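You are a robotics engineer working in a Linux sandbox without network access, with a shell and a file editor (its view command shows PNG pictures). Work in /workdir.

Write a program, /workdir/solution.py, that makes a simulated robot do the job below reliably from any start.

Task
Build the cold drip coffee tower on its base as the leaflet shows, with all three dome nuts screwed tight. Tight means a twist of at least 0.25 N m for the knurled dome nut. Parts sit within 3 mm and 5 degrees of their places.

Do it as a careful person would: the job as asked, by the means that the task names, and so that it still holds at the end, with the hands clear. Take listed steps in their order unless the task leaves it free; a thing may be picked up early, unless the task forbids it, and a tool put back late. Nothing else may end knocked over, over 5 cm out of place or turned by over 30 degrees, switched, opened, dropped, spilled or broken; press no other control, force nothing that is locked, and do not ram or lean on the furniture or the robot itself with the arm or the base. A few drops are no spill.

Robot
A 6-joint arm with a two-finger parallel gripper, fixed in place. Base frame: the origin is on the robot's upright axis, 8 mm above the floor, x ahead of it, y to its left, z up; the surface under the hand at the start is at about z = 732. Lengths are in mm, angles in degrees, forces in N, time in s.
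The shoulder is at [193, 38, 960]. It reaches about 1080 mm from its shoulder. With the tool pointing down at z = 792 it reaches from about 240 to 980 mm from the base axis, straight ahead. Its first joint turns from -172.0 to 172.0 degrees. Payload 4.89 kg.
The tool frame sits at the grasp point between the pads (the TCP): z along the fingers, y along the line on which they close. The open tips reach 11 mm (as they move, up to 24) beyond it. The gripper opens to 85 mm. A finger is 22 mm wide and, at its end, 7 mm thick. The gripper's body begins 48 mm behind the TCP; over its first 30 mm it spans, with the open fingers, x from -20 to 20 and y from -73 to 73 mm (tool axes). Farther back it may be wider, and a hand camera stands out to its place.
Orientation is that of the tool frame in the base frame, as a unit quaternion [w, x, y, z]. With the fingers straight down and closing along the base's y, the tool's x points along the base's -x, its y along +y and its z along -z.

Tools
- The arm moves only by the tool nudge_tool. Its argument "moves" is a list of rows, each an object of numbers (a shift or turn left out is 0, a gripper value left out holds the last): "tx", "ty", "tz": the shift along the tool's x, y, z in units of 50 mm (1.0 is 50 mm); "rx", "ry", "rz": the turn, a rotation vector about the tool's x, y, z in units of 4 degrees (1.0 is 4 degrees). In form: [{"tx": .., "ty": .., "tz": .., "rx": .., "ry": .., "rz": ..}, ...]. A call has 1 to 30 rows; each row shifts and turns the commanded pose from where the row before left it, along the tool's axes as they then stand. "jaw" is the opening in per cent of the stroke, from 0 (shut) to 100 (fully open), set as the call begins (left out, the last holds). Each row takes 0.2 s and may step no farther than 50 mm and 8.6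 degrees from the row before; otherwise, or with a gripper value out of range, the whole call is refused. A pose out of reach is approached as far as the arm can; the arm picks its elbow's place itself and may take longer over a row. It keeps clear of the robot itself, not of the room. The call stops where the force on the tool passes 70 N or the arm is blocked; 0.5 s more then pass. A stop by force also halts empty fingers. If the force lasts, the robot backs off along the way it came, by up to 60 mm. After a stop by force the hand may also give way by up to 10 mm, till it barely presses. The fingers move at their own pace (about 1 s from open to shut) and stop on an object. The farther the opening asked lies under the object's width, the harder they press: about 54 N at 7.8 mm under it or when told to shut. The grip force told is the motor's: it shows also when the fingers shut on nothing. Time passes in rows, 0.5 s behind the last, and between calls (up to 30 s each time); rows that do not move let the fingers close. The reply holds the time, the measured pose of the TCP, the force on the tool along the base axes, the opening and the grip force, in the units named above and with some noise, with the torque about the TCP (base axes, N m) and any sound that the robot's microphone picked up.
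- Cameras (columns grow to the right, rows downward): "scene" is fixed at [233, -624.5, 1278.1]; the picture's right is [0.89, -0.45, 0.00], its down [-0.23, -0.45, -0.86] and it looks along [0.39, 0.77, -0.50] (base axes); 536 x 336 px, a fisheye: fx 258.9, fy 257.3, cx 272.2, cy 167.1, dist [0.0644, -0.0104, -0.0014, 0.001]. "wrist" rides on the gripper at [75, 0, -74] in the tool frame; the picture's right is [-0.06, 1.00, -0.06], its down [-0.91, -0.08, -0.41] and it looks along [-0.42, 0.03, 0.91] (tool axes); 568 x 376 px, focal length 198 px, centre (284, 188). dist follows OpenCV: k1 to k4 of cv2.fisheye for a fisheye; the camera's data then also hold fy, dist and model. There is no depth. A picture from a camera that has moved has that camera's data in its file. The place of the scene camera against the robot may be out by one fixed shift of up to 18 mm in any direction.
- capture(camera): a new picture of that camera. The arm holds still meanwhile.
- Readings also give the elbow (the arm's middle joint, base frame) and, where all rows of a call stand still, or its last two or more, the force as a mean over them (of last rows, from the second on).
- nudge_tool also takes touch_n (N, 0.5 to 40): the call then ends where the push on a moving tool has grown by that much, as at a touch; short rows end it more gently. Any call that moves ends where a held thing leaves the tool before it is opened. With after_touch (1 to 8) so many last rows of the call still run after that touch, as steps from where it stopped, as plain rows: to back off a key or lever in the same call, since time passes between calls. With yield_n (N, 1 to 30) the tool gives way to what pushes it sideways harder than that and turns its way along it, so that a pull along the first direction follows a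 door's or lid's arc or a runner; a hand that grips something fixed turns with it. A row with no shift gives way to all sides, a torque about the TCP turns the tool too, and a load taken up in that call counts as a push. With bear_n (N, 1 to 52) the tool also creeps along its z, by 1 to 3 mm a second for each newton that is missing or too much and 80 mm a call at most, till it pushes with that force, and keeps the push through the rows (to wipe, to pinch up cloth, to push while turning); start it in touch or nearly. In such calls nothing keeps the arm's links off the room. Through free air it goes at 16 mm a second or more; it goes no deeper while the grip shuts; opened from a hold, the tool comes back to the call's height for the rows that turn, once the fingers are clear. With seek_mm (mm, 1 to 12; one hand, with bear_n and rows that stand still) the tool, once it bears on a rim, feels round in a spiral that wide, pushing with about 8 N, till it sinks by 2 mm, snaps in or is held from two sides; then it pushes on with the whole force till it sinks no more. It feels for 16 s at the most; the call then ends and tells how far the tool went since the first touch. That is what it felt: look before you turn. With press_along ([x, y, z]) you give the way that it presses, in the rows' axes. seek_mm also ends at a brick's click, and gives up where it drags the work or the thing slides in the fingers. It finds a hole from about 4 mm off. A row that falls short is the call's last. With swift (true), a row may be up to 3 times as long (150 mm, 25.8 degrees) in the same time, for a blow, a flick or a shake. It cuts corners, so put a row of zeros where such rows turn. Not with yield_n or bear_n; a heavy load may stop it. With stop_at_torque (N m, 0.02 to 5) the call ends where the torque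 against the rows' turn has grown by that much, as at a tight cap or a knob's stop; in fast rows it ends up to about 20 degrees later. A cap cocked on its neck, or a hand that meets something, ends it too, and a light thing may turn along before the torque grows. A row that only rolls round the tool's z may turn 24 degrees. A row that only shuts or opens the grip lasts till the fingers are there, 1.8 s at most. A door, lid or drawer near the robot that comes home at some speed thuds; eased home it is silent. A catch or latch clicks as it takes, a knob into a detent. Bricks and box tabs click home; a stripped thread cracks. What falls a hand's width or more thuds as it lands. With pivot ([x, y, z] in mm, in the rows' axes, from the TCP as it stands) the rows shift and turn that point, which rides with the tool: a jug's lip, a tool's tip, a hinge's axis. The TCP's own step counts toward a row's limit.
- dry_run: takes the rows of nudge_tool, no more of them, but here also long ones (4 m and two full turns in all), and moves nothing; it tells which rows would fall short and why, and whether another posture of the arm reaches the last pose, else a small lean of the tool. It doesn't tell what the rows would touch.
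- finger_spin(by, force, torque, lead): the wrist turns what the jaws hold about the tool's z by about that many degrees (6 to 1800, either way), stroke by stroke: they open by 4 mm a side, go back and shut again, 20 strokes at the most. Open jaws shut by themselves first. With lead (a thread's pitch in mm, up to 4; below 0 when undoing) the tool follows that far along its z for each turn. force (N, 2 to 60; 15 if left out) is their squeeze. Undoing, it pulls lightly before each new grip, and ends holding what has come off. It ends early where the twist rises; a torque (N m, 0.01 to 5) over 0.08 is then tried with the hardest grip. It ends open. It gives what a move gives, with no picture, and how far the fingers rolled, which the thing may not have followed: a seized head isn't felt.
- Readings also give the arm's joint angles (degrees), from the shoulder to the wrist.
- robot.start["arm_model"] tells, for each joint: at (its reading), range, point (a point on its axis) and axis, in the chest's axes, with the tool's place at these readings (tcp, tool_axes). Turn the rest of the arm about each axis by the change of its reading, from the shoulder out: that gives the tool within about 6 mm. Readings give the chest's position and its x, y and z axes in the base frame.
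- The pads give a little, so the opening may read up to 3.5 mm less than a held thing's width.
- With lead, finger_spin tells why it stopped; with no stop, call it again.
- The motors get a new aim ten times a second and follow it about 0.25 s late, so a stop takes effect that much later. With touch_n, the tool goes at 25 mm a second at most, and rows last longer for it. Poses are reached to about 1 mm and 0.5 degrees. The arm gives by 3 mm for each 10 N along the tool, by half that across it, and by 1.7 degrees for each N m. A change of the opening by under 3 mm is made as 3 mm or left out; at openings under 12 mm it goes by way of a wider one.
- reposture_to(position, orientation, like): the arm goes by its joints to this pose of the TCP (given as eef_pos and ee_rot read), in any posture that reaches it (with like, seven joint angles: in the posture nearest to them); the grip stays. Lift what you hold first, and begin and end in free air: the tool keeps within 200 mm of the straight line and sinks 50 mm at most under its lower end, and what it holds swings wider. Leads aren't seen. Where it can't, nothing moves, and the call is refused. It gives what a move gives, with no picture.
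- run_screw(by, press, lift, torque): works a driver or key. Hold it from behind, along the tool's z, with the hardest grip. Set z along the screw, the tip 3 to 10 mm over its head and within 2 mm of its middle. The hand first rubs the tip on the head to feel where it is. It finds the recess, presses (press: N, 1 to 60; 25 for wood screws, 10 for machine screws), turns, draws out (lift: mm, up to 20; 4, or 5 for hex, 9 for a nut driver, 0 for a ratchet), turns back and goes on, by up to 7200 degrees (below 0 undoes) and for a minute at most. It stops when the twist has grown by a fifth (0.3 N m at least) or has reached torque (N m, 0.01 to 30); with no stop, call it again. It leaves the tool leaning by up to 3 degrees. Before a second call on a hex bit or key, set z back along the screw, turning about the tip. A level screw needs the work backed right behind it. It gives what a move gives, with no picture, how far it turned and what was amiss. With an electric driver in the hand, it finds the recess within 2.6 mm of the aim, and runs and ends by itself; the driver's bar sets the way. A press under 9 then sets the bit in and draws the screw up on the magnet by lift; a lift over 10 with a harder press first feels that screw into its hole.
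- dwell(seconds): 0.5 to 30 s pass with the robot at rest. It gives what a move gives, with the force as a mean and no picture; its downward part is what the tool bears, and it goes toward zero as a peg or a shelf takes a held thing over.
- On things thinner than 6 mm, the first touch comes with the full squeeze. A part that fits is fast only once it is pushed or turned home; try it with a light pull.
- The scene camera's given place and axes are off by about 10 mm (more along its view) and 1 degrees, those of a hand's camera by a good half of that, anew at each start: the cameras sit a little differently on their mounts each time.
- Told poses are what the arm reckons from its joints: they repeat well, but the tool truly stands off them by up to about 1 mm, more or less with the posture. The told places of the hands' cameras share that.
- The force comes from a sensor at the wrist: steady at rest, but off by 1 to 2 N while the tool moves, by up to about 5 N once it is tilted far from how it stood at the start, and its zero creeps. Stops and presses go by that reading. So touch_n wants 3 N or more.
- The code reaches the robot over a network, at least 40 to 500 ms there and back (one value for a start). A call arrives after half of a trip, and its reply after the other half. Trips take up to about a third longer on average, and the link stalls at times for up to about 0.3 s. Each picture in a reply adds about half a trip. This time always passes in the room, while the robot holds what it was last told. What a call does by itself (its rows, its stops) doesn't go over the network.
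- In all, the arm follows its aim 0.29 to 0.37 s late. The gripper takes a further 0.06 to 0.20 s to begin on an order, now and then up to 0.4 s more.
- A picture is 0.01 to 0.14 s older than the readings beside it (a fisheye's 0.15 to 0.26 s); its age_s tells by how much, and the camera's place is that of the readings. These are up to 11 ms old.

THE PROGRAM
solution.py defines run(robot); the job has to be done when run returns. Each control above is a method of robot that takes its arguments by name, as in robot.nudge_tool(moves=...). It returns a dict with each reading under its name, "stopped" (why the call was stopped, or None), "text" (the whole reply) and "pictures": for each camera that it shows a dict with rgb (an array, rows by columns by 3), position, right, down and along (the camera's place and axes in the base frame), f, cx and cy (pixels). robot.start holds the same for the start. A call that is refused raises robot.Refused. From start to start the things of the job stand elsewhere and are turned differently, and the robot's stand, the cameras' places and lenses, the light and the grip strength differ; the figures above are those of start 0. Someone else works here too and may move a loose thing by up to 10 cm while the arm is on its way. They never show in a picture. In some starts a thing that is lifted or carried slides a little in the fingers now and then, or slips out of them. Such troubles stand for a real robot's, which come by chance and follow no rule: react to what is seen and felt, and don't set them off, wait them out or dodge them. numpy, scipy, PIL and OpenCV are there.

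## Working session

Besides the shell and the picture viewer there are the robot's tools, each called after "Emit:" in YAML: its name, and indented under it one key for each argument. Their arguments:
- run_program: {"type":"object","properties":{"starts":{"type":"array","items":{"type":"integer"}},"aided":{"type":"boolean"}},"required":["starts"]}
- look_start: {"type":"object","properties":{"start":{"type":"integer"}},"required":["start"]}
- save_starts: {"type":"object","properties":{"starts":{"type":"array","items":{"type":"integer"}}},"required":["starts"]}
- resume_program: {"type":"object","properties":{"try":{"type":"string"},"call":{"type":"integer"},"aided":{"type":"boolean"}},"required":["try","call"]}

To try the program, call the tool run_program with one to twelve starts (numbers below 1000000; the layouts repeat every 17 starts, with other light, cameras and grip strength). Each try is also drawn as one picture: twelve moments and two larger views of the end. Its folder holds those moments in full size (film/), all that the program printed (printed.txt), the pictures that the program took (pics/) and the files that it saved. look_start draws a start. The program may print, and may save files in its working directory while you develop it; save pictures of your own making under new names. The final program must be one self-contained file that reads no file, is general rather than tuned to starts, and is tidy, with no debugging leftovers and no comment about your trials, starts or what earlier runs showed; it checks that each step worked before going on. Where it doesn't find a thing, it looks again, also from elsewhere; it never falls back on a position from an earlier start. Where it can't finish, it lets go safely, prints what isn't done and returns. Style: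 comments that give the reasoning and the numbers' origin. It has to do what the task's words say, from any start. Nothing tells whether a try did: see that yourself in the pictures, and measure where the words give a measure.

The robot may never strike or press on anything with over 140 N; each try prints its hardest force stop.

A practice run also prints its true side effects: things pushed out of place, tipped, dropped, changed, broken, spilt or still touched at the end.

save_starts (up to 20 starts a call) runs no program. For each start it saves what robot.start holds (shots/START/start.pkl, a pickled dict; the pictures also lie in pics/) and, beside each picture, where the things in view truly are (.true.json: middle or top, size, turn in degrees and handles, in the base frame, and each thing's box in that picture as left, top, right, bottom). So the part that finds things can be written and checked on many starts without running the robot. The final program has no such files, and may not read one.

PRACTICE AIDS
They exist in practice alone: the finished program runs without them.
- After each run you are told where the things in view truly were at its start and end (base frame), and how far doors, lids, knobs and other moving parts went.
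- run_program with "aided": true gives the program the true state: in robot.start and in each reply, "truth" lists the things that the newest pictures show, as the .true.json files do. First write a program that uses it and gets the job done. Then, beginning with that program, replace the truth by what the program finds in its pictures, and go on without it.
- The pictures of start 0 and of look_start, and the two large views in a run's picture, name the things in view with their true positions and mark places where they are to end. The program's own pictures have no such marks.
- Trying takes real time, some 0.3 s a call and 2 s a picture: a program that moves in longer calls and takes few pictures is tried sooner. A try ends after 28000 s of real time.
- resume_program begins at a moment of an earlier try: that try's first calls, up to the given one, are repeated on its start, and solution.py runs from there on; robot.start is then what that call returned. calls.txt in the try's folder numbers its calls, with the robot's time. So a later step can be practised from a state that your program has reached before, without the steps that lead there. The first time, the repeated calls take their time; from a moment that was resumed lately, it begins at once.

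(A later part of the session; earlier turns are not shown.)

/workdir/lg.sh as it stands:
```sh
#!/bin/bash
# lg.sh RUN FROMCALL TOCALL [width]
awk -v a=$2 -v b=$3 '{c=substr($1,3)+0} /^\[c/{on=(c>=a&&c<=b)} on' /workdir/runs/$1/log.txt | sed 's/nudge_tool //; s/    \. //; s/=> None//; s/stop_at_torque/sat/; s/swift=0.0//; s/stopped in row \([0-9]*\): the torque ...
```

Emit:
run_program:
  starts: [73,74,75,76,77,78,79,80,81,82,83]
  aided: true

```text
start 73: the program ran to its end; ended at 1777 s after 776 calls; force stops 0; side effects: none; picture: runs/034_start73/film.png
truly, at the start (base frame, mm): drip flask middle [764.0, -217.0, 783.0], turned -141.0 degrees; tower shelf middle [1045.0, 70.0, 755.0], turned 64.0 degrees; tower shelf middle [909.0, 196.0, 755.0], turned 43.0 degrees; coffee cylinder middle [552.0, -96.0, 778.0], turned 5.0 degrees; ceramic filter middle [685.0, -9.0, 787.0], turned -172.0 degrees; drip spreader middle [783.0, -321.0, 759.0], turned 124.0 degrees; tower pillar middle [673.0, -112.0, 780.0], turned -75.0 degrees; tower pillar middle [709.0, -153.0, 780.0], turned 96.0 degrees; tower pillar middle [709.0, 78.0, 780.0], turned -46.0 degrees; water vessel middle [608.0, -6.0, 788.0], turned -51.0 degrees; tower lid middle [668.0, -199.0, 764.0], turned -161.0 degrees; knurled dome nut middle [647.0, 46.0, 761.0], turned 90.0 degrees; knurled dome nut middle [732.0, 35.0, 761.0], turned 11.0 degrees; knurled dome nut middle [760.0, 140.0, 761.0], turned 42.0 degrees; filter lid middle [463.0, -225.0, 763.0], turned -89.0 degrees; filter cup middle [552.0, -362.0, 773.0], turned -106.0 degrees
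truly, at the end (base frame, mm): drip flask middle [856.0, -74.0, 797.0], turned 86.0 degrees; tower shelf middle [858.0, -59.0, 938.0], turned -6.0 degrees; tower shelf middle [858.0, -58.0, 864.0], turned -6.0 degrees; coffee cylinder middle [857.0, -75.0, 864.0], turned -75.0 degrees; drip spreader middle [856.0, -75.0, 896.0], turned 43.0 degrees; tower pillar middle [795.0, -103.0, 901.0], turned -175.0 degrees; tower pillar middle [862.0, -8.0, 901.0], turned -1.0 degrees; water vessel middle [856.0, -76.0, 968.0], turned -51.0 degrees; tower lid middle [856.0, -75.0, 1015.0], turned -144.0 degrees; knurled dome nut middle [862.0, -8.0, 955.0], turned 178.0 degrees; knurled dome nut middle [794.0, -103.0, 955.0], turned -121.0 degrees; knurled dome nut middle [910.0, -114.0, 955.0], turned 4.0 degrees; tower base middle [856.0, -75.0, 854.0], turned 114.0 degrees; drip tower leaflet middle [1083.0, -216.0, 886.0], turned -136.0 degrees
Setback: the shelf does not sit in its place
Setback: no shelf is to be seen
Setback: no shelf is to be seen
Setback: no shelf is to be seen
The tower is built.
built 14 calls 776 pics 234 clock 1777 cpu 147 MB 305

start 74: the program ran to its end; ended at 1283 s after 649 calls; force stops 0; side effects: none; picture: runs/034_start74/film.png
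truly, at the start (base frame, mm): drip flask middle [711.0, -183.0, 777.0], turned -153.0 degrees; tower shelf middle [1065.0, 126.0, 750.0], turned -158.0 degrees; tower shelf middle [893.0, 177.0, 750.0], turned -123.0 degrees; coffee cylinder middle [795.0, 97.0, 772.0], turned 19.0 degrees; ceramic filter middle [763.0, -244.0, 781.0], turned 63.0 degrees; drip spreader middle [874.0, -196.0, 753.0], turned 63.0 degrees; tower pillar middle [858.0, 288.0, 774.0], turned -98.0 degrees; tower pillar middle [680.0, -65.0, 774.0], turned 84.0 degrees; tower pillar middle [762.0, 149.0, 774.0], turned -39.0 degrees; water vessel middle [939.0, -374.0, 782.0], turned -21.0 degrees; tower lid middle [613.0, -128.0, 758.0], turned -4.0 degrees; knurled dome nut middle [693.0, 15.0, 755.0], turned -53.0 degrees; knurled dome nut middle [751.0, -119.0, 755.0], turned 10.0 degrees; knurled dome nut middle [847.0, 51.0, 755.0], turned 46.0 degrees; filter lid middle [570.0, -242.0, 757.0], turned -94.0 degrees; filter cup middle [678.0, -320.0, 768.0], turned -76.0 degrees
truly, at the end (base frame, mm): drip flask middle [874.0, -95.0, 791.0], turned -110.0 degrees; tower shelf middle [871.0, -109.0, 929.0], turned 172.0 degrees; tower shelf middle [871.0, -111.0, 857.0], turned 172.0 degrees; coffee cylinder middle [874.0, -94.0, 857.0], turned -17.0 degrees; ceramic filter middle [874.0, -94.0, 869.0], turned 63.0 degrees; drip spreader middle [874.0, -94.0, 888.0], turned 8.0 degrees; tower pillar middle [864.0, -159.0, 893.0], turned -147.0 degrees; tower pillar middle [822.0, -52.0, 893.0], turned -63.0 degrees; water vessel middle [874.0, -93.0, 959.0], turned -6.0 degrees; tower lid middle [874.0, -93.0, 1005.0], turned 6.0 degrees; knurled dome nut middle [936.0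, -70.0, 946.0], turned -93.0 degrees; knurled dome nut middle [864.0, -160.0, 946.0], turned -18.0 degrees; knurled dome nut middle [822.0, -53.0, 946.0], turned 35.0 degrees; tower base middle [874.0, -94.0, 846.0], turned 172.0 degrees; drip tower leaflet middle [1167.0, -153.0, 877.0], turned -121.0 degrees
The tower is built.
built 14 calls 649 pics 153 clock 1283 cpu 75 MB 300

start 75: the program ran to its end; ended at 1227 s after 580 calls; force stops 0; side effects: none; picture: runs/034_start75/film.png
truly, at the start (base frame, mm): drip flask middle [778.0, -195.0, 776.0], turned 127.0 degrees; tower shelf middle [986.0, 175.0, 750.0], turned 72.0 degrees; tower shelf middle [830.0, 245.0, 750.0], turned 163.0 degrees; coffee cylinder middle [661.0, -242.0, 771.0], turned 118.0 degrees; ceramic filter middle [516.0, -113.0, 779.0], turned -73.0 degrees; drip spreader middle [553.0, -152.0, 753.0], turned -23.0 degrees; tower pillar middle [768.0, 72.0, 773.0], turned 104.0 degrees; tower pillar middle [578.0, -28.0, 773.0], turned -1.0 degrees; tower pillar middle [753.0, 156.0, 773.0], turned -82.0 degrees; water vessel middle [632.0, 32.0, 780.0], turned -122.0 degrees; tower lid middle [695.0, -131.0, 758.0], turned -73.0 degrees; knurled dome nut middle [682.0, 154.0, 755.0], turned 70.0 degrees; knurled dome nut middle [633.0, -79.0, 755.0], turned 28.0 degrees; filter lid middle [463.0, -255.0, 759.0], turned -106.0 degrees; filter press middle [389.0, -419.0, 765.0], turned -103.0 degrees; filter plate middle [488.0, -401.0, 754.0], turned -145.0 degrees
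truly, at the end (base frame, mm): drip flask middle [812.0, -66.0, 789.0], turned 127.0 degrees; tower shelf middle [810.0, -51.0, 916.0], turned 10.0 degrees; tower shelf middle [800.0, -75.0, 849.0], turned 130.0 degrees; coffee cylinder middle [812.0, -65.0, 849.0], turned 125.0 degrees; drip spreader middle [812.0, -65.0, 878.0], turned -21.0 degrees; tower pillar middle [802.0, -6.0, 882.0], turned 102.0 degrees; tower pillar middle [765.0, -106.0, 882.0], turned -13.0 degrees; water vessel middle [812.0, -66.0, 943.0], turned -131.0 degrees; tower lid middle [812.0, -66.0, 985.0], turned -67.0 degrees; knurled dome nut middle [802.0, -6.0, 932.0], turned -51.0 degrees; knurled dome nut middle [766.0, -106.0, 932.0], turned 33.0 degrees; knurled dome nut middle [870.0, -87.0, 932.0], turned -72.0 degrees; tower base middle [813.0, -66.0, 839.0], turned -110.0 degrees; drip tower leaflet middle [1039.0, -170.0, 888.0], turned -120.0 degrees
The tower is built.
built 14 calls 580 pics 156 clock 1227 cpu 76 MB 304

start 76: the program ran to its end; ended at 1190 s after 550 calls; force stops 0; side effects: none; picture: runs/034_start76/film.png
truly, at the start (base frame, mm): drip flask middle [527.0, -751.0, 775.0], turned -147.0 degrees; tower shelf middle [774.0, -431.0, 747.0], turned 115.0 degrees; tower shelf middle [669.0, -309.0, 747.0], turned -128.0 degrees; coffee cylinder middle [303.0, -497.0, 770.0], turned -178.0 degrees; ceramic filter middle [402.0, -380.0, 779.0], turned -150.0 degrees; drip spreader middle [386.0, -633.0, 750.0], turned -149.0 degrees; tower pillar middle [852.0, -313.0, 772.0], turned -25.0 degrees; tower pillar middle [463.0, -574.0, 772.0], turned 41.0 degrees; tower pillar middle [338.0, -422.0, 772.0], turned -68.0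 degrees; water vessel middle [505.0, -654.0, 779.0], turned 136.0 degrees; tower lid middle [308.0, -618.0, 755.0], turned -65.0 degrees; knurled dome nut middle [495.0, -286.0, 752.0], turned 56.0 degrees; knurled dome nut middle [501.0, -404.0, 752.0], turned -65.0 degrees; knurled dome nut middle [433.0, -417.0, 752.0], turned -144.0 degrees; tower base middle [614.0, -538.0, 846.0], turned -138.0 degrees
truly, at the end (base frame, mm): drip flask middle [615.0, -539.0, 789.0], turned -138.0 degrees; tower shelf middle [620.0, -522.0, 932.0], turned -19.0 degrees; tower shelf middle [625.0, -551.0, 857.0], turned -139.0 degrees; coffee cylinder middle [614.0, -538.0, 857.0], turned -158.0 degrees; drip spreader middle [614.0, -538.0, 889.0], turned -141.0 degrees; tower pillar middle [659.0, -590.0, 894.0], turned -52.0 degrees; tower pillar middle [548.0, -551.0, 894.0], turned 41.0 degrees; tower pillar middle [637.0, -473.0, 894.0], turned -44.0 degrees; water vessel middle [614.0, -537.0, 962.0], turned 143.0 degrees; tower lid middle [614.0, -537.0, 1010.0], turned -39.0 degrees; knurled dome nut middle [547.0, -551.0, 950.0], turned -176.0 degrees; knurled dome nut middle [659.0, -590.0, 950.0], turned 78.0 degrees; knurled dome nut middle [637.0, -473.0, 950.0], turned 12.0 degrees; tower base middle [614.0, -538.0, 846.0], turned -139.0 degrees; drip tower leaflet middle [816.0, -674.0, 875.0], turned -139.0 degrees
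The tower is built.
built 14 calls 550 pics 151 clock 1190 cpu 73 MB 302

start 77: the program ran to its end; ended at 1325 s after 648 calls; force stops 0; side effects: none; picture: runs/034_start77/film.png
truly, at the start (base frame, mm): drip flask middle [675.0, -129.0, 779.0], turned 66.0 degrees; tower shelf middle [953.0, 75.0, 750.0], turned 30.0 degrees; tower shelf middle [795.0, 240.0, 750.0], turned -15.0 degrees; coffee cylinder middle [559.0, -52.0, 774.0], turned 67.0 degrees; ceramic filter middle [550.0, -215.0, 783.0], turned -105.0 degrees; drip spreader middle [498.0, -144.0, 753.0], turned -56.0 degrees; tower pillar middle [468.0, -86.0, 776.0], turned 128.0 degrees; tower pillar middle [669.0, 142.0, 776.0], turned -94.0 degrees; tower pillar middle [769.0, 110.0, 776.0], turned -42.0 degrees; water vessel middle [687.0, -229.0, 784.0], turned -144.0 degrees; tower lid middle [498.0, 4.0, 759.0], turned -14.0 degrees; knurled dome nut middle [558.0, 29.0, 756.0], turned -124.0 degrees; knurled dome nut middle [605.0, -14.0, 756.0], turned -8.0 degrees; knurled dome nut middle [607.0, -139.0, 756.0], turned 49.0 degrees; filter cup middle [469.0, -345.0, 767.0], turned -108.0 degrees; tower base middle [804.0, -34.0, 853.0], turned -161.0 degrees
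truly, at the end (base frame, mm): drip flask middle [804.0, -34.0, 794.0], turned 140.0 degrees; tower shelf middle [787.0, -29.0, 941.0], turned 79.0 degrees; tower shelf middle [816.0, -20.0, 864.0], turned -41.0 degrees; coffee cylinder middle [805.0, -33.0, 864.0], turned 67.0 degrees; drip spreader middle [806.0, -33.0, 897.0], turned -29.0 degrees; tower pillar middle [827.0, -100.0, 902.0], turned 139.0 degrees; tower pillar middle [851.0, 20.0, 902.0], turned -103.0 degrees; tower pillar middle [735.0, -19.0, 902.0], turned -46.0 degrees; water vessel middle [805.0, -33.0, 973.0], turned -118.0 degrees; tower lid middle [805.0, -33.0, 1022.0], turned -6.0 degrees; knurled dome nut middle [735.0, -20.0, 960.0], turned -118.0 degrees; knurled dome nut middle [827.0, -101.0, 960.0], turned 0.0 degrees; knurled dome nut middle [851.0, 20.0, 960.0], turned 78.0 degrees; tower base middle [804.0, -34.0, 853.0], turned -161.0 degrees; drip tower leaflet middle [973.0, -249.0, 879.0], turned -125.0 degrees
Setback: the shelf is not where it was seen
Setback: the dome nut has slipped out of the fingers
The tower is built.
built 14 calls 648 pics 200 clock 1325 cpu 104 MB 302

start 78: the program ran to its end; ended at 1157 s after 546 calls; force stops 0; side effects: none; picture: runs/034_start78/film.png
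truly, at the start (base frame, mm): drip flask middle [667.0, -35.0, 772.0], turned 131.0 degrees; tower shelf middle [947.0, 170.0, 746.0], turned -132.0 degrees; tower shelf middle [800.0, 307.0, 746.0], turned -73.0 degrees; coffee cylinder middle [648.0, -200.0, 767.0], turned 56.0 degrees; ceramic filter middle [796.0, -155.0, 775.0], turned -160.0 degrees; drip spreader middle [668.0, 150.0, 749.0], turned -24.0 degrees; tower pillar middle [545.0, -6.0, 769.0], turned -155.0 degrees; tower pillar middle [524.0, 37.0, 769.0], turned 62.0 degrees; tower pillar middle [772.0, 170.0, 769.0], turned -62.0 degrees; water vessel middle [629.0, 73.0, 776.0], turned 26.0 degrees; tower lid middle [532.0, -71.0, 753.0], turned -179.0 degrees; knurled dome nut middle [692.0, -111.0, 751.0], turned -146.0 degrees; knurled dome nut middle [724.0, 158.0, 751.0], turned 114.0 degrees; knurled dome nut middle [564.0, -161.0, 751.0], turned 23.0 degrees; filter cup middle [530.0, -235.0, 767.0], turned -81.0 degrees; tasting glass middle [655.0, -302.0, 782.0], turned -99.0 degrees
truly, at the end (base frame, mm): drip flask middle [846.0, 16.0, 785.0], turned 164.0 degrees; tower shelf middle [843.0, 3.0, 916.0], turned 170.0 degrees; tower shelf middle [860.0, 23.0, 847.0], turned -69.0 degrees; coffee cylinder middle [846.0, 17.0, 847.0], turned 100.0 degrees; drip spreader middle [846.0, 17.0, 877.0], turned -25.0 degrees; tower pillar middle [835.0, -45.0, 881.0], turned -134.0 degrees; tower pillar middle [797.0, 58.0, 881.0], turned 59.0 degrees; tower pillar middle [904.0, 39.0, 881.0], turned -70.0 degrees; water vessel middle [845.0, 18.0, 944.0], turned 25.0 degrees; tower lid middle [845.0, 18.0, 987.0], turned -159.0 degrees; knurled dome nut middle [904.0, 40.0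, 932.0], turned 128.0 degrees; knurled dome nut middle [797.0, 57.0, 932.0], turned 2.0 degrees; knurled dome nut middle [835.0, -45.0, 932.0], turned -72.0 degrees; tower base middle [845.0, 17.0, 837.0], turned -69.0 degrees; drip tower leaflet middle [1025.0, -142.0, 881.0], turned -116.0 degrees
The tower is built.
built 14 calls 546 pics 151 clock 1157 cpu 73 MB 306

start 79: the program ran to its end; ended at 1257 s after 566 calls; force stops 0; side effects: none; picture: runs/034_start79/film.png
truly, at the start (base frame, mm): drip flask middle [795.0, -220.0, 774.0], turned 17.0 degrees; tower shelf middle [1077.0, -17.0, 747.0], turned 70.0 degrees; tower shelf middle [959.0, 98.0, 747.0], turned -121.0 degrees; coffee cylinder middle [881.0, -321.0, 769.0], turned 131.0 degrees; ceramic filter middle [699.0, -77.0, 778.0], turned -69.0 degrees; drip spreader middle [648.0, -221.0, 750.0], turned -119.0 degrees; tower pillar middle [889.0, 180.0, 771.0], turned 61.0 degrees; tower pillar middle [747.0, -122.0, 771.0], turned 162.0 degrees; tower pillar middle [906.0, -13.0, 771.0], turned 37.0 degrees; water vessel middle [683.0, -333.0, 779.0], turned -118.0 degrees; tower lid middle [830.0, 56.0, 755.0], turned 177.0 degrees; knurled dome nut middle [680.0, -179.0, 752.0], turned -143.0 degrees; knurled dome nut middle [826.0, -99.0, 752.0], turned -89.0 degrees; knurled dome nut middle [1031.0, 219.0, 752.0], turned -139.0 degrees; filter press middle [464.0, -405.0, 760.0], turned -125.0 degrees; filter lid middle [516.0, -285.0, 754.0], turned -81.0 degrees
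truly, at the end (base frame, mm): drip flask middle [830.0, -219.0, 789.0], turned -1.0 degrees; tower shelf middle [831.0, -203.0, 928.0], turned -5.0 degrees; tower shelf middle [842.0, -230.0, 855.0], turned -125.0 degrees; coffee cylinder middle [829.0, -221.0, 855.0], turned 169.0 degrees; drip spreader middle [829.0, -221.0, 887.0], turned 163.0 degrees; tower pillar middle [835.0, -153.0, 892.0], turned 19.0 degrees; tower pillar middle [884.0, -258.0, 892.0], turned 146.0 degrees; tower pillar middle [768.0, -248.0, 892.0], turned 10.0 degrees; water vessel middle [829.0, -220.0, 959.0], turned -100.0 degrees; tower lid middle [828.0, -219.0, 1005.0], turned 157.0 degrees; knurled dome nut middle [884.0, -258.0, 946.0], turned -124.0 degrees; knurled dome nut middle [835.0, -153.0, 946.0], turned -14.0 degrees; knurled dome nut middle [768.0, -249.0, 946.0], turned -162.0 degrees; tower base middle [829.0, -220.0, 845.0], turned -125.0 degrees; drip tower leaflet middle [1151.0, -266.0, 876.0], turned -126.0 degrees
The tower is built.
built 14 calls 566 pics 155 clock 1256 cpu 85 MB 302

start 80: the program ran to its end; ended at 1348 s after 553 calls; force stops 0; side effects: none; picture: runs/034_start80/film.png
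truly, at the start (base frame, mm): drip flask middle [793.0, 2.0, 769.0], turned -34.0 degrees; tower shelf middle [1069.0, 41.0, 744.0], turned -114.0 degrees; tower shelf middle [862.0, 119.0, 744.0], turned -120.0 degrees; coffee cylinder middle [767.0, -188.0, 764.0], turned 43.0 degrees; ceramic filter middle [563.0, -198.0, 773.0], turned -144.0 degrees; drip spreader middle [990.0, 183.0, 747.0], turned -160.0 degrees; tower pillar middle [923.0, 215.0, 766.0], turned 114.0 degrees; tower pillar middle [640.0, -114.0, 766.0], turned -35.0 degrees; tower pillar middle [743.0, 104.0, 766.0], turned -160.0 degrees; water vessel middle [659.0, -38.0, 773.0], turned -46.0 degrees; tower lid middle [677.0, -165.0, 751.0], turned 84.0 degrees; knurled dome nut middle [802.0, -256.0, 749.0], turned 80.0 degrees; knurled dome nut middle [921.0, 24.0, 749.0], turned -153.0 degrees; knurled dome nut middle [581.0, -101.0, 749.0], turned 166.0 degrees; filter lid middle [490.0, -373.0, 753.0], turned -163.0 degrees; filter cup middle [572.0, -416.0, 765.0], turned 179.0 degrees
truly, at the end (base frame, mm): drip flask middle [882.0, -112.0, 782.0], turned -77.0 degrees; tower shelf middle [891.0, -123.0, 909.0], turned -138.0 degrees; tower shelf middle [891.0, -122.0, 842.0], turned -138.0 degrees; coffee cylinder middle [880.0, -112.0, 842.0], turned 17.0 degrees; ceramic filter middle [880.0, -112.0, 853.0], turned -133.0 degrees; drip spreader middle [881.0, -112.0, 871.0], turned -167.0 degrees; tower pillar middle [922.0, -157.0, 875.0], turned 80.0 degrees; tower pillar middle [821.0, -124.0, 875.0], turned 3.0 degrees; tower pillar middle [900.0, -53.0, 875.0], turned -172.0 degrees; water vessel middle [882.0, -112.0, 936.0], turned -45.0 degrees; tower lid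 middle [882.0, -112.0, 978.0], turned 95.0 degrees; knurled dome nut middle [900.0, -54.0, 925.0], turned -170.0 degrees; knurled dome nut middle [821.0, -125.0, 924.0], turned -80.0 degrees; knurled dome nut middle [922.0, -157.0, 924.0], turned -88.0 degrees; tower base middle [881.0, -112.0, 833.0], turned -138.0 degrees; drip tower leaflet middle [1104.0, -233.0, 873.0], turned -121.0 degrees
The tower is built.
built 14 calls 553 pics 153 clock 1348 cpu 78 MB 303

start 81: the program ran to its end; ended at 1179 s after 579 calls; force stops 0; side effects: none; picture: runs/034_start81/film.png
truly, at the start (base frame, mm): drip flask middle [588.0, -459.0, 775.0], turned -102.0 degrees; tower shelf middle [868.0, -161.0, 748.0], turned 13.0 degrees; tower shelf middle [793.0, -2.0, 748.0], turned -146.0 degrees; coffee cylinder middle [613.0, -155.0, 770.0], turned -36.0 degrees; ceramic filter middle [459.0, -433.0, 779.0], turned 180.0 degrees; drip spreader middle [367.0, -252.0, 751.0], turned -107.0 degrees; tower pillar middle [601.0, -335.0, 772.0], turned 3.0 degrees; tower pillar middle [395.0, -382.0, 772.0], turned -125.0 degrees; tower pillar middle [670.0, -110.0, 772.0], turned 11.0 degrees; water vessel middle [504.0, -505.0, 779.0], turned 11.0 degrees; tower lid middle [527.0, -356.0, 756.0], turned 136.0 degrees; knurled dome nut middle [631.0, -87.0, 753.0], turned 71.0 degrees; knurled dome nut middle [486.0, -314.0, 753.0], turned -104.0 degrees; knurled dome nut middle [554.0, -233.0, 753.0], turned -10.0 degrees; thumb nut middle [914.0, 129.0, 750.0], turned -111.0 degrees
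truly, at the end (base frame, mm): drip flask middle [716.0, -277.0, 789.0], turned -119.0 degrees; tower shelf middle [717.0, -260.0, 926.0], turned -8.0 degrees; tower shelf middle [728.0, -286.0, 854.0], turned -128.0 degrees; coffee cylinder middle [716.0, -276.0, 854.0], turned -54.0 degrees; drip spreader middle [716.0, -276.0, 885.0], turned -80.0 degrees; tower pillar middle [653.0, -300.0, 890.0], turned -19.0 degrees; tower pillar middle [724.0, -211.0, 890.0], turned -99.0 degrees; tower pillar middle [767.0, -316.0, 890.0], turned -1.0 degrees; water vessel middle [715.0, -276.0, 955.0], turned 36.0 degrees; tower lid middle [715.0, -276.0, 1001.0], turned 149.0 degrees; knurled dome nut middle [767.0, -317.0, 943.0], turned -180.0 degrees; knurled dome nut middle [654.0, -301.0, 943.0], turned 30.0 degrees; knurled dome nut middle [725.0, -211.0, 943.0], turned 122.0 degrees; tower base middle [715.0, -276.0, 844.0], turned -128.0 degrees; drip tower leaflet middle [808.0, -541.0, 882.0], turned -147.0 degrees
Setback: the drip spreader is not where it was seen
The tower is built.
built 14 calls 579 pics 174 clock 1179 cpu 91 MB 302

start 82: the program ran to its end; ended at 1199 s after 605 calls; force stops 0; side effects: none; picture: runs/034_start82/film.png
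truly, at the start (base frame, mm): drip flask middle [812.0, -383.0, 768.0], turned -139.0 degrees; tower shelf middle [1105.0, 30.0, 741.0], turned 161.0 degrees; tower shelf middle [940.0, 152.0, 741.0], turned -136.0 degrees; coffee cylinder middle [529.0, -164.0, 763.0], turned -74.0 degrees; ceramic filter middle [780.0, -26.0, 772.0], turned 121.0 degrees; drip spreader middle [722.0, -344.0, 744.0], turned 55.0 degrees; tower pillar middle [733.0, -185.0, 765.0], turned 134.0 degrees; tower pillar middle [794.0, -271.0, 765.0], turned 17.0 degrees; tower pillar middle [793.0, 165.0, 765.0], turned -138.0 degrees; water vessel middle [837.0, -313.0, 772.0], turned -176.0 degrees; tower lid middle [649.0, -121.0, 749.0], turned -2.0 degrees; knurled dome nut middle [731.0, -92.0, 746.0], turned -14.0 degrees; knurled dome nut middle [803.0, 19.0, 746.0], turned 170.0 degrees; knurled dome nut middle [729.0, -273.0, 746.0], turned 40.0 degrees; filter press middle [379.0, -408.0, 756.0], turned -155.0 degrees; filter lid middle [516.0, -276.0, 750.0], turned -90.0 degrees
truly, at the end (base frame, mm): drip flask middle [849.0, -144.0, 781.0], turned -87.0 degrees; tower shelf middle [836.0, -151.0, 915.0], turned 121.0 degrees; tower shelf middle [863.0, -152.0, 845.0], turned -119.0 degrees; coffee cylinder middle [849.0, -144.0, 845.0], turned -74.0 degrees; drip spreader middle [849.0, -144.0, 875.0], turned 58.0 degrees; tower pillar middle [849.0, -79.0, 880.0], turned 169.0 degrees; tower pillar middle [795.0, -176.0, 880.0], turned 35.0 degrees; water vessel middle [850.0, -143.0, 944.0], turned -167.0 degrees; tower lid middle [850.0, -142.0, 989.0], turned 5.0 degrees; knurled dome nut middle [906.0, -176.0, 932.0], turned -178.0 degrees; knurled dome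 nut middle [795.0, -177.0, 932.0], turned -8.0 degrees; knurled dome nut middle [850.0, -79.0, 932.0], turned -104.0 degrees; tower base middle [850.0, -144.0, 835.0], turned -119.0 degrees; drip tower leaflet middle [1082.0, -323.0, 859.0], turned -123.0 degrees
Setback: the dome nut has slipped out of the fingers
The tower is built.
built 14 calls 605 pics 179 clock 1199 cpu 104 MB 312

start 83: the program ran to its end; ended at 1820 s after 862 calls; force stops 0; side effects: none; picture: runs/034_start83/film.png
truly, at the start (base frame, mm): drip flask middle [707.0, -221.0, 772.0], turned 138.0 degrees; tower shelf middle [1072.0, 71.0, 743.0], turned -39.0 degrees; tower shelf middle [923.0, 172.0, 743.0], turned -115.0 degrees; coffee cylinder middle [905.0, -357.0, 767.0], turned 128.0 degrees; ceramic filter middle [882.0, 40.0, 777.0], turned 174.0 degrees; drip spreader middle [799.0, -174.0, 746.0], turned -70.0 degrees; tower pillar middle [804.0, 64.0, 769.0], turned 68.0 degrees; tower pillar middle [690.0, -13.0, 769.0], turned -38.0 degrees; tower pillar middle [611.0, -88.0, 769.0], turned -162.0 degrees; water vessel middle [829.0, -259.0, 777.0], turned -37.0 degrees; tower lid middle [662.0, -143.0, 752.0], turned 50.0 degrees; knurled dome nut middle [1062.0, -85.0, 749.0], turned 134.0 degrees; knurled dome nut middle [595.0, -181.0, 749.0], turned 82.0 degrees; knurled dome nut middle [784.0, -11.0, 749.0], turned 20.0 degrees; filter lid middle [525.0, -255.0, 751.0], turned -154.0 degrees; filter cup middle [556.0, -357.0, 762.0], turned -95.0 degrees
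truly, at the end (base frame, mm): drip flask middle [826.0, -205.0, 787.0], turned 134.0 degrees; tower shelf middle [842.0, -212.0, 935.0], turned -115.0 degrees; tower shelf middle [823.0, -187.0, 858.0], turned 4.0 degrees; coffee cylinder middle [825.0, -205.0, 858.0], turned 66.0 degrees; drip spreader middle [825.0, -204.0, 891.0], turned -70.0 degrees; tower pillar middle [820.0, -134.0, 897.0], turned 28.0 degrees; tower pillar middle [889.0, -235.0, 897.0], turned -67.0 degrees; tower pillar middle [767.0, -245.0, 897.0], turned 167.0 degrees; water vessel middle [826.0, -205.0, 967.0], turned -34.0 degrees; tower lid middle [827.0, -204.0, 1017.0], turned 69.0 degrees; knurled dome nut middle [819.0, -134.0, 954.0], turned 135.0 degrees; knurled dome nut middle [766.0, -246.0, 954.0], turned 49.0 degrees; knurled dome nut middle [890.0, -236.0, 954.0], turned -19.0 degrees; tower base middle [825.0, -205.0, 847.0], turned -115.0 degrees
Setback: the shelf is not where it was seen
Setback: the base is no longer where it was
Setback: stopped on the way: stopped in row 5: the held thing left the tool; the commanded pose is now the measured one
Setback: the water vessel has slipped out of the fingers
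Setback: stopped on the way: stopped in row 9: the held thing left the tool; the commanded pose is now the measured one
The tower is built.
built 14 calls 862 pics 281 clock 1820 cpu 215 MB 302
```

```bash
cd /workdir && grep -n "!!" runs/034_start{73,83}/log.txt | grep -v "add_part Setback: stopped" | cut -c1-170; grep -v "nudge_tool" runs/034_start73/log.txt | awk '/MARK put/{n++} n>=2 && n<=2' | cut -c1-220 | head -150
```

```text
runs/034_start73/log.txt:398:[c292 p102 t636] !! add_part Setback: the shelf does not sit in its place
runs/034_start73/log.txt:436:[c332 p121 t726] !! add_part Setback: no shelf is to be seen
runs/034_start73/log.txt:474:[c372 p140 t827] !! add_part Setback: no shelf is to be seen
runs/034_start73/log.txt:516:[c416 p161 t935] !! add_part Setback: no shelf is to be seen
runs/034_start83/log.txt:90:[c78 p31 t168] !! locate Setback: the shelf is not where it was seen
runs/034_start83/log.txt:91:[c78 p31 t168] !! take Setback: the shelf is not where it was seen
runs/034_start83/log.txt:92:[c78 p31 t168] !! add_part Setback: the shelf is not where it was seen
runs/034_start83/log.txt:709:[c537 p164 t1116] !! put Setback: the base is no longer where it was
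runs/034_start83/log.txt:710:[c537 p164 t1116] !! add_part Setback: the base is no longer where it was
runs/034_start83/log.txt:856:[c667 p200 t1407] !! put Setback: stopped on the way: stopped in row 5: the held thing left the tool; the commanded pose is now the measured 
runs/034_start83/log.txt:859:[c669 p201 t1415] !! check_hold Setback: the water vessel has slipped out of the fingers
runs/034_start83/log.txt:860:[c669 p201 t1415] !! set_down Setback: the water vessel has slipped out of the fingers
runs/034_start83/log.txt:861:[c669 p201 t1415] !! back_off Setback: the water vessel has slipped out of the fingers
runs/034_start83/log.txt:999:[c789 p250 t1673] !! put Setback: stopped on the way: stopped in row 9: the held thing left the tool; the commanded pose is now the measured 
[c80 p34 t195] MARK put 80 built 1
[c82 p35 t200] check_hold  => None shelf@[830.68 -61.66 983.33] lean0.1 yaw68.83 err[-1.  -0.3  0.3] tilt0 m0.63 intool [  0.  -28.5  26.3]
[c82 p35 t200] recheck_base  => True base@[830.06 -62.07 749.07] lean0.0 yaw68.62 err[ 0.1 -0.1  0.1] tilt0 m0.70
[c84 p36 t203] check_hold  => None shelf@[830.78 -61.56 968.03] lean0.1 yaw68.83 err[-0.9 -0.2  0. ] tilt0 m0.61 intool [  0.  -28.5  26.3]
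[c84 p36 t203] recheck_base  => True base@[829.96 -62.02 749.06] lean0.0 yaw68.59 err[-0.  -0.   0.1] tilt0 m0.70
[c89 p36 t217] lower  => 0.49 
[c89 p36 t217] put  => True 
[c95 p38 t230] recheck_base  => True base@[829.75 -62.13 749.46] lean0.0 yaw68.80 err[-0.3 -0.1  0.5] tilt0 m0.58
[c95 p38 t230] seen? shelf@[829.96 -61.31 857.97] lean0.2 yaw68.77 err[-0.8  0.  -0. ] tilt0 m0.66
[c95 p38 t230] on_tower  => shelf@[829.96 -61.31 857.97] lean0.2 yaw68.77 err[-0.8  0.  -0. ] tilt0  rel [  0.86   0.06 105.82] off [0.26 0.84 0.12]
[c95 p38 t230] add_part  => None 
[c95 p38 t230] MARK add_part 95 built 2
[c95 p38 t230] plan  => (12.80, grip(h-16 t0 w45.1), 8.80) 
[c100 p40 t242] seen? coffee cylinder@[552.19 -95.93 749.29] lean0.0 err[0.2 0.1 0.3] tilt0 m0.62
[c100 p40 t242] locate  => coffee cylinder@[552.19 -95.93 749.29] lean0.0 err[0.2 0.1 0.3] tilt0 
[c100 p40 t242] forget_gone  => () 
[c103 p41 t246] seen? coffee cylinder@[552.53 -95.88 748.99] lean0.0 err[ 0.5  0.1 -0. ] tilt0 m0.94
[c103 p41 t246] locate  => coffee cylinder@[552.53 -95.88 748.99] lean0.0 err[ 0.5  0.1 -0. ] tilt0 
[c107 p43 t251] check_hold  => None coffee cylinder@[552.24 -95.73 779.19] lean0.0 err[0.2 0.3 0.2] tilt0 m0.57 intool [ 0.4  0.3 62.7]
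[c107 p43 t251] take  => True grip(h-16 t0 w45.1)
```

```bash
cd /workdir && ./lg.sh 034_start73 256 293 220; sed -n 399,580p runs/034_start73/log.txt | grep -v "nudge_tool" | grep -v "^  " | cut -c1-200
```

```text
[c256 p90 t566] moves=21 -> [958.9 56.8 894.5] F [0.7 0.1 -0.2] T [-0.03 0.08 0.0] o 40.4 0.0 
[c258 p91 t571] moves=18 -> [1046.3 74.2 917.6] F [0.8 1.8 -0.4] T [-0.22 0.04 -0.19] o 40.4 0.0 
[c259 p92 t571] seen? shelf@[1059.86 62.57 748.97] lean0.0 yaw34.31 err[-0.4 -0. -0. ] tilt0 m0.77
[c259 p92 t571] locate => shelf@[1059.86 62.57 748.97] lean0.0 yaw34.31 err[-0.4 -0. -0. ] tilt0 
[c259 p92 t571] forget_gone => () 
[c260 p92 t575] moves=11 -> [992.4 98.1 792.7] F [1.3 1.6 -0.2] T [-0.17 0.11 -0.21] o 40.4 0.1 
[c261 p92 t577] moves=5 touch_n=5.0 -> [991.8 96.8 775.6] F [0.9 2.4 -0.6] T [-0.27 0.03 -0.23] o 40.4 0.1 
[c262 p93 t577] seen? shelf@[1061.26 61.56 748.86] lean0.0 yaw34.50 err[ 1.1 -1. -0.1] tilt0 m1.09
[c262 p93 t577] locate => shelf@[1061.26 61.56 748.86] lean0.0 yaw34.50 err[ 1.1 -1. -0.1] tilt0 
[c263 p93 t579] moves=3 -> [991.8 97.9 774.9] F [1.2 2.1 0.1] T [-0.21 0.09 -0.22] o 40.4 0.1 
[c264 p93 t580] moves=3 -> [992.0 97.8 775.4] F [1.5 1.8 -0.5] T [-0.22 0.1 -0.22] o 40.4 0.0 
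[c265 p93 t582] moves=2 jaw=0.0 -> [992.0 97.9 775.4] F [1.1 2.2 -0.6] T [-0.27 0.06 -0.2] o 24.4 39.8 
[c267 p94 t585] moves=8 -> [991.9 98.0 804.9] F [1.4 2.3 -1.5] T [-0.29 0.12 -0.25] o 24.4 39.6 
[c268 p95 t585] check_hold shelf@[1061.44 61.95 778.47] lean0.0 yaw34.40 err[1.2 0.4 0.5] tilt0 m0.74 intool [-35.5 17.9 72.5]
[c268 p95 t585] take => True grip(h-41 t45 w24.6)
[c268 p95 t585] MARK put 268 built 8
[c269 p95 t591] moves=22 -> [751.9 -71.9 1009.4] F [1.0 2.6 -0.3] T [-0.27 0.18 -0.25] o 24.4 39.8 
[c270 p96 t591] check_hold shelf@[829.88 -62.77 981.64] lean0.9 yaw68.47 err[1.1 0.9 0.6] tilt1 m0.78 intool [-34.7 17.4 73.7]
[c270 p96 t591] recheck_base => True base@[830.77 -62.22 748.92] lean0.0 yaw68.86 err[ 0.8 -0.2 -0.1] tilt0 m0.69
[c271 p96 t594] moves=3 -> [753.1 -72.0 994.6] F [0.7 2.3 -0.1] T [-0.23 0.15 -0.23] o 24.4 39.6 
[c272 p97 t594] check_hold shelf@[831.45 -62.28 968.11] lean0.2 yaw69.00 err[1.7 0.1 0.1] tilt0 m0.75 intool [-34.7 17.4 73.7]
[c272 p97 t594] recheck_base => True base@[830.65 -62.37 748.97] lean0.0 yaw68.78 err[ 0.6 -0.4 -0. ] tilt0 m0.83
[c273 p97 t596] moves=3 -> [752.0 -71.7 988.6] F [0.5 1.8 -0.4] T [-0.19 0.09 -0.17] o 24.4 39.6 
[c274 p97 t599] moves=9 touch_n=5.0 -> [752.7 -71.4 979.2] F [1.1 2.9 0.1] T [-0.25 -0.03 -0.11] o 24.4 39.7 
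[c275 p97 t601] moves=6 touch_n=5.0 -> [752.9 -71.4 961.8] F [4.8 3.4 1.5] T [-0.19 -0.09 0.03] o 24.4 39.4 
[c276 p97 t603] moves=10 touch_n=5.0 -> [752.9 -71.4 961.4] F [0.7 2.9 0.3] T [-0.26 -0.01 -0.14] o 24.4 39.6 TOUCH 6
[c276 p97 t603] lower => 3.46 
[c277 p98 t603] check_hold shelf@[832.29 -62.73 946.74] lean10.6 yaw68.61 err[ 2.5 -0.1 16.7] tilt10 m0.57 intool [-44. 16.7 66.2]
[c277 p98 t603] recheck_base => True base@[829.68 -62.6 749.07] lean0.0 yaw68.89 err[-0.3 0.4 0.1] tilt0 m0.86
[c278 p98 t606] moves=4 -> [754.2 -71.8 963.5] F [2.9 3.2 0.6] T [-0.27 -0.08 -0.02] o 24.4 39.6 
[c279 p98 t608] moves=10 touch_n=5.0 -> [754.2 -71.8 963.3] F [1.2 2.0 0.5] T [-0.34 -0.04 0.04] o 24.4 39.8 TOUCH 4
[c279 p98 t608] lower => 3.51 
[c280 p99 t608] check_hold shelf@[829.25 -64.03 946.83] lean10.5 yaw67.34 err[ 1.5 -0.1 16.8] tilt10 m0.63 intool [-51.1 14.9 55.9]
[c280 p99 t608] recheck_base => True base@[827.86 -63.72 748.89] lean0.0 yaw68.03 err[-0.1 0.3 -0.1] tilt0 m0.79
[c281 p99 t610] moves=4 -> [756.8 -73.2 965.1] F [3.8 3.6 0.8] T [-0.18 -0.12 0.15] o 24.0 40.0 
[c282 p99 t612] moves=2 touch_n=12.0 -> [757.0 -72.9 964.7] F [1.7 4.2 0.7] T [-0.14 -0.1 0.28] o 24.0 39.8 
[c283 p99 t614] moves=13 touch_n=12.0 -> [757.1 -73.0 963.8] F [1.8 4.2 -0.5] T [-0.28 -0.1 0.22] o 24.4 39.7 TOUCH 9
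[c283 p99 t614] lower => 3.25 
[c284 p100 t614] check_hold shelf@[827.77 -65.55 946.86] lean10.3 yaw66.44 err[ 0.9 -0.3 17.9] tilt11 m0.62 intool [-56.6 12.9 44.4]
[c284 p100 t614] recheck_base => True base@[827.75 -64.91 749.04] lean0.0 yaw67.11 err[0.8 0.1 0. ] tilt0 m0.75
[c285 p100 t617] moves=4 -> [760.8 -74.0 964.1] F [-1.6 4.0 -0.4] T [-0.1 -0.02 0.28] o 24.4 39.9 
[c286 p100 t622] moves=18 touch_n=25.0 -> [761.4 -74.3 958.6] F [-4.0 6.6 21.8] T [-0.26 0.11 0.17] o 24.4 39.9 
[c286 p100 t622] lower => -1.51 
[c286 p100 t622] put => True 
[c287 p100 t625] moves=2 jaw=39.25 -> [761.6 -74.0 958.7] F [0.3 0.5 -0.2] T [-0.07 0.05 0.01] o 33.2 0.0 
[c288 p100 t627] moves=5 -> [761.9 -75.2 969.4] F [0.4 0.5 -0.5] T [-0.07 0.04 -0.03] o 33.2 0.1 
[c289 p100 t631] moves=16 -> [827.9 -65.8 995.4] F [0.2 0.0 0.3] T [-0.02 0.02 0.0] o 33.2 0.1 
[c291 p101 t636] moves=15 -> [810.3 -63.4 990.6] F [0.1 2.0 0.4] T [-0.17 0.05 -0.2] o 33.2 0.1 
[c292 p102 t636] recheck_base => True base@[826.98 -65.42 749.11] lean0.0 yaw66.68 err[-0. 0.6 0.1] tilt0 m0.54
[c292 p102 t636] seen? shelf@[827.53 -65.19 933.01] lean0.3 yaw67.13 err[0.7 0. 9. ] tilt11 m0.22
[c292 p102 t636] on_tower 
[c292 p102 t636] !! add_part Setback: the shelf does not sit in its place
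[c293 p102 t640] moves=8 -> [810.5 -63.3 1049.8] F [0.5 2.3 -0.4] T [-0.23 0.01 -0.22] o 33.2 0.2 
[c293 p102 t640] back_off 
[c293 p102 t640] back_off  => None 
[c327 p119 t708] recheck_base  => True base@[827.03 -65.53 749.3 ] lean0.0 yaw66.65 err[0.  0.5 0.3] tilt0 m0.58
[c327 p119 t708] survey (1) => (17) 
[c332 p121 t726] recheck_base  => True base@[827.14 -65.63 749.02] lean0.0 yaw66.76 err[0.1 0.4 0. ] tilt0 m0.60
[c332 p121 t726] seen? shelf@[827.32 -65.91 933.67] lean0.5 yaw66.67 err[ 0.5 -0.7  9.7] tilt11 m0.29
[c332 p121 t726] on_tower  => None 
[c332 p121 t726] forget_gone  => () 
[c332 p121 t726] seek_lost  => () 
[c332 p121 t726] find_parts  => None 
[c332 p121 t726] MARK add_part 332 built 8
[c332 p121 t726] !! add_part Setback: no shelf is to be seen
[c333 p121 t738] back_off  => None 
[c367 p138 t809] recheck_base  => True base@[826.99 -65.64 749.2 ] lean0.0 yaw66.68 err[-0.   0.4  0.2] tilt0 m0.57
[c367 p138 t809] survey (1.30) => (17) 
[c372 p140 t827] recheck_base  => True base@[827.1  -65.51 748.92] lean0.0 yaw66.76 err[ 0.1  0.5 -0.1] tilt0 m0.60
[c372 p140 t827] seen? shelf@[827.29 -65.71 933.52] lean0.4 yaw66.74 err[ 0.5 -0.5  9.5] tilt11 m0.28
[c372 p140 t827] on_tower  => None 
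[c372 p140 t827] forget_gone  => () 
[c372 p140 t827] seek_lost  => () 
[c372 p140 t827] find_parts  => None 
[c372 p140 t827] MARK add_part 372 built 8
[c372 p140 t827] !! add_part Setback: no shelf is to be seen
[c373 p140 t837] back_off  => None 
[c407 p157 t901] recheck_base  => True base@[826.95 -65.53 749.14] lean0.0 yaw66.67 err[-0.1  0.5  0.1] tilt0 m0.58
[c407 p157 t901] survey (0.70) => (17) 
[c412 p159 t919] recheck_base  => True base@[827.19 -65.62 749.02] lean0.0 yaw66.77 err[0.2 0.4 0. ] tilt0 m0.59
[c412 p159 t919] seen? shelf@[827.45 -65.9  933.53] lean0.5 yaw66.75 err[ 0.6 -0.7  9.5] tilt11 m0.30
[c412 p159 t919] on_tower  => None 
[c412 p159 t919] forget_gone  => () 
[c416 p161 t935] seen? shelf@[926.83 -83.28 748.94] lean0.0 yaw113.01 err[  99.   -18.3 -109.1] tilt0 m0.07
[c416 p161 t935] identify  => () 
[c416 p161 t935] seek_lost  => () 
[c416 p161 t935] find_parts  => None 
[c416 p161 t935] MARK add_part 416 built 8
[c416 p161 t935] !! add_part Setback: no shelf is to be seen
[c417 p161 t948] back_off  => None 
[c451 p178 t1024] recheck_base  => True base@[820.11 -67.11 749.16] lean0.0 yaw68.26 err[ 0.1 -0.1  0.2] tilt0 m0.62
[c451 p178 t1024] survey (1.50) => (17) 
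[c456 p180 t1042] recheck_base  => True base@[820.25 -67.12 749.16] lean0.1 yaw68.40 err[ 0.2 -0.1  0.2] tilt0 m0.64
[c456 p180 t1042] seen? shelf@[820.55 -66.42 931.68] lean0.2 yaw67.94 err[-0.2  0.2 -0.3] tilt0 m0.58
[c456 p180 t1042] on_tower  => shelf@[820.55 -66.42 931.68] lean0.2 yaw67.94 err[-0.2  0.2 -0.3] tilt0  rel [  0.57   0.05 178.  ] off [0.17 0.56 0.31]
[c456 p180 t1042] forget_gone  => () 
[c456 p180 t1042] find_parts  => None 
[c456 p180 t1042] MARK add_part 456 built 8
[c456 p180 t1042] add_part  => None 
[c456 p180 t1042] MARK add_part 456 built 9
[c456 p180 t1042] plan  => (13.41, grip(h6 t0 w25.0), -11.60) 
[c456 p180 t1042] plan  => (15.37, grip(h-120 t0 w25.0), -11.60) 
[c456 p180 t1042] plan  => (13.40, grip(h-2 t0 w25.0), -11.60) 
[c461 p182 t1059] seen? dome nut@[732.13  35.6  749.36] lean0.0 err[0.1 0.6 0.4] tilt0 m0.67
[c461 p182 t1059] locate  => dome nut@[732.13  35.6  749.36] lean0.0 err[0.1 0.6 0.4] tilt0 
[c461 p182 t1059] forget_gone  => () 
[c464 p183 t1063] seen? dome nut@[732.68  35.26 749.14] lean0.0 err[0.7 0.3 0.1] tilt0 m0.90
[c464 p183 t1063] locate  => dome nut@[732.68  35.26 749.14] lean0.0 err[0.7 0.3 0.1] tilt0 
[c468 p185 t1069] check_hold  => None dome nut@[732.5   35.73 779.06] lean0.0 err[0.5 0.7 0.1] tilt0 m0.86 intool [-0.5  0.1 26.1]
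[c468 p185 t1069] take  => True grip(h-2 t0 w25.0)
[c468 p185 t1069] MARK put 468 built 9
[c470 p186 t1074] check_hold  => None dome nut@[ 862.75 -120.79  982.66] lean0.2 err[0.8 0.2 0.7] tilt0 m0.66 intool [-0.5  0.1 26.1]
[c470 p186 t1074] recheck_base  => True base@[820.53 -67.18 749.04] lean0.0 yaw68.33 err[ 0.5 -0.2  0. ] tilt0 m0.59
[c472 p187 t1076] check_hold  => None dome nut@[ 862.65 -120.9   968.06] lean0.2 err[0.7 0.1 0.1] tilt0 m0.49 intool [-0.5  0.1 26.1]
[c472 p187 t1076] recheck_base  => True base@[820.64 -67.29 749.06] lean0.0 yaw68.46 err[ 0.6 -0.3  0.1] tilt0 m0.58
```

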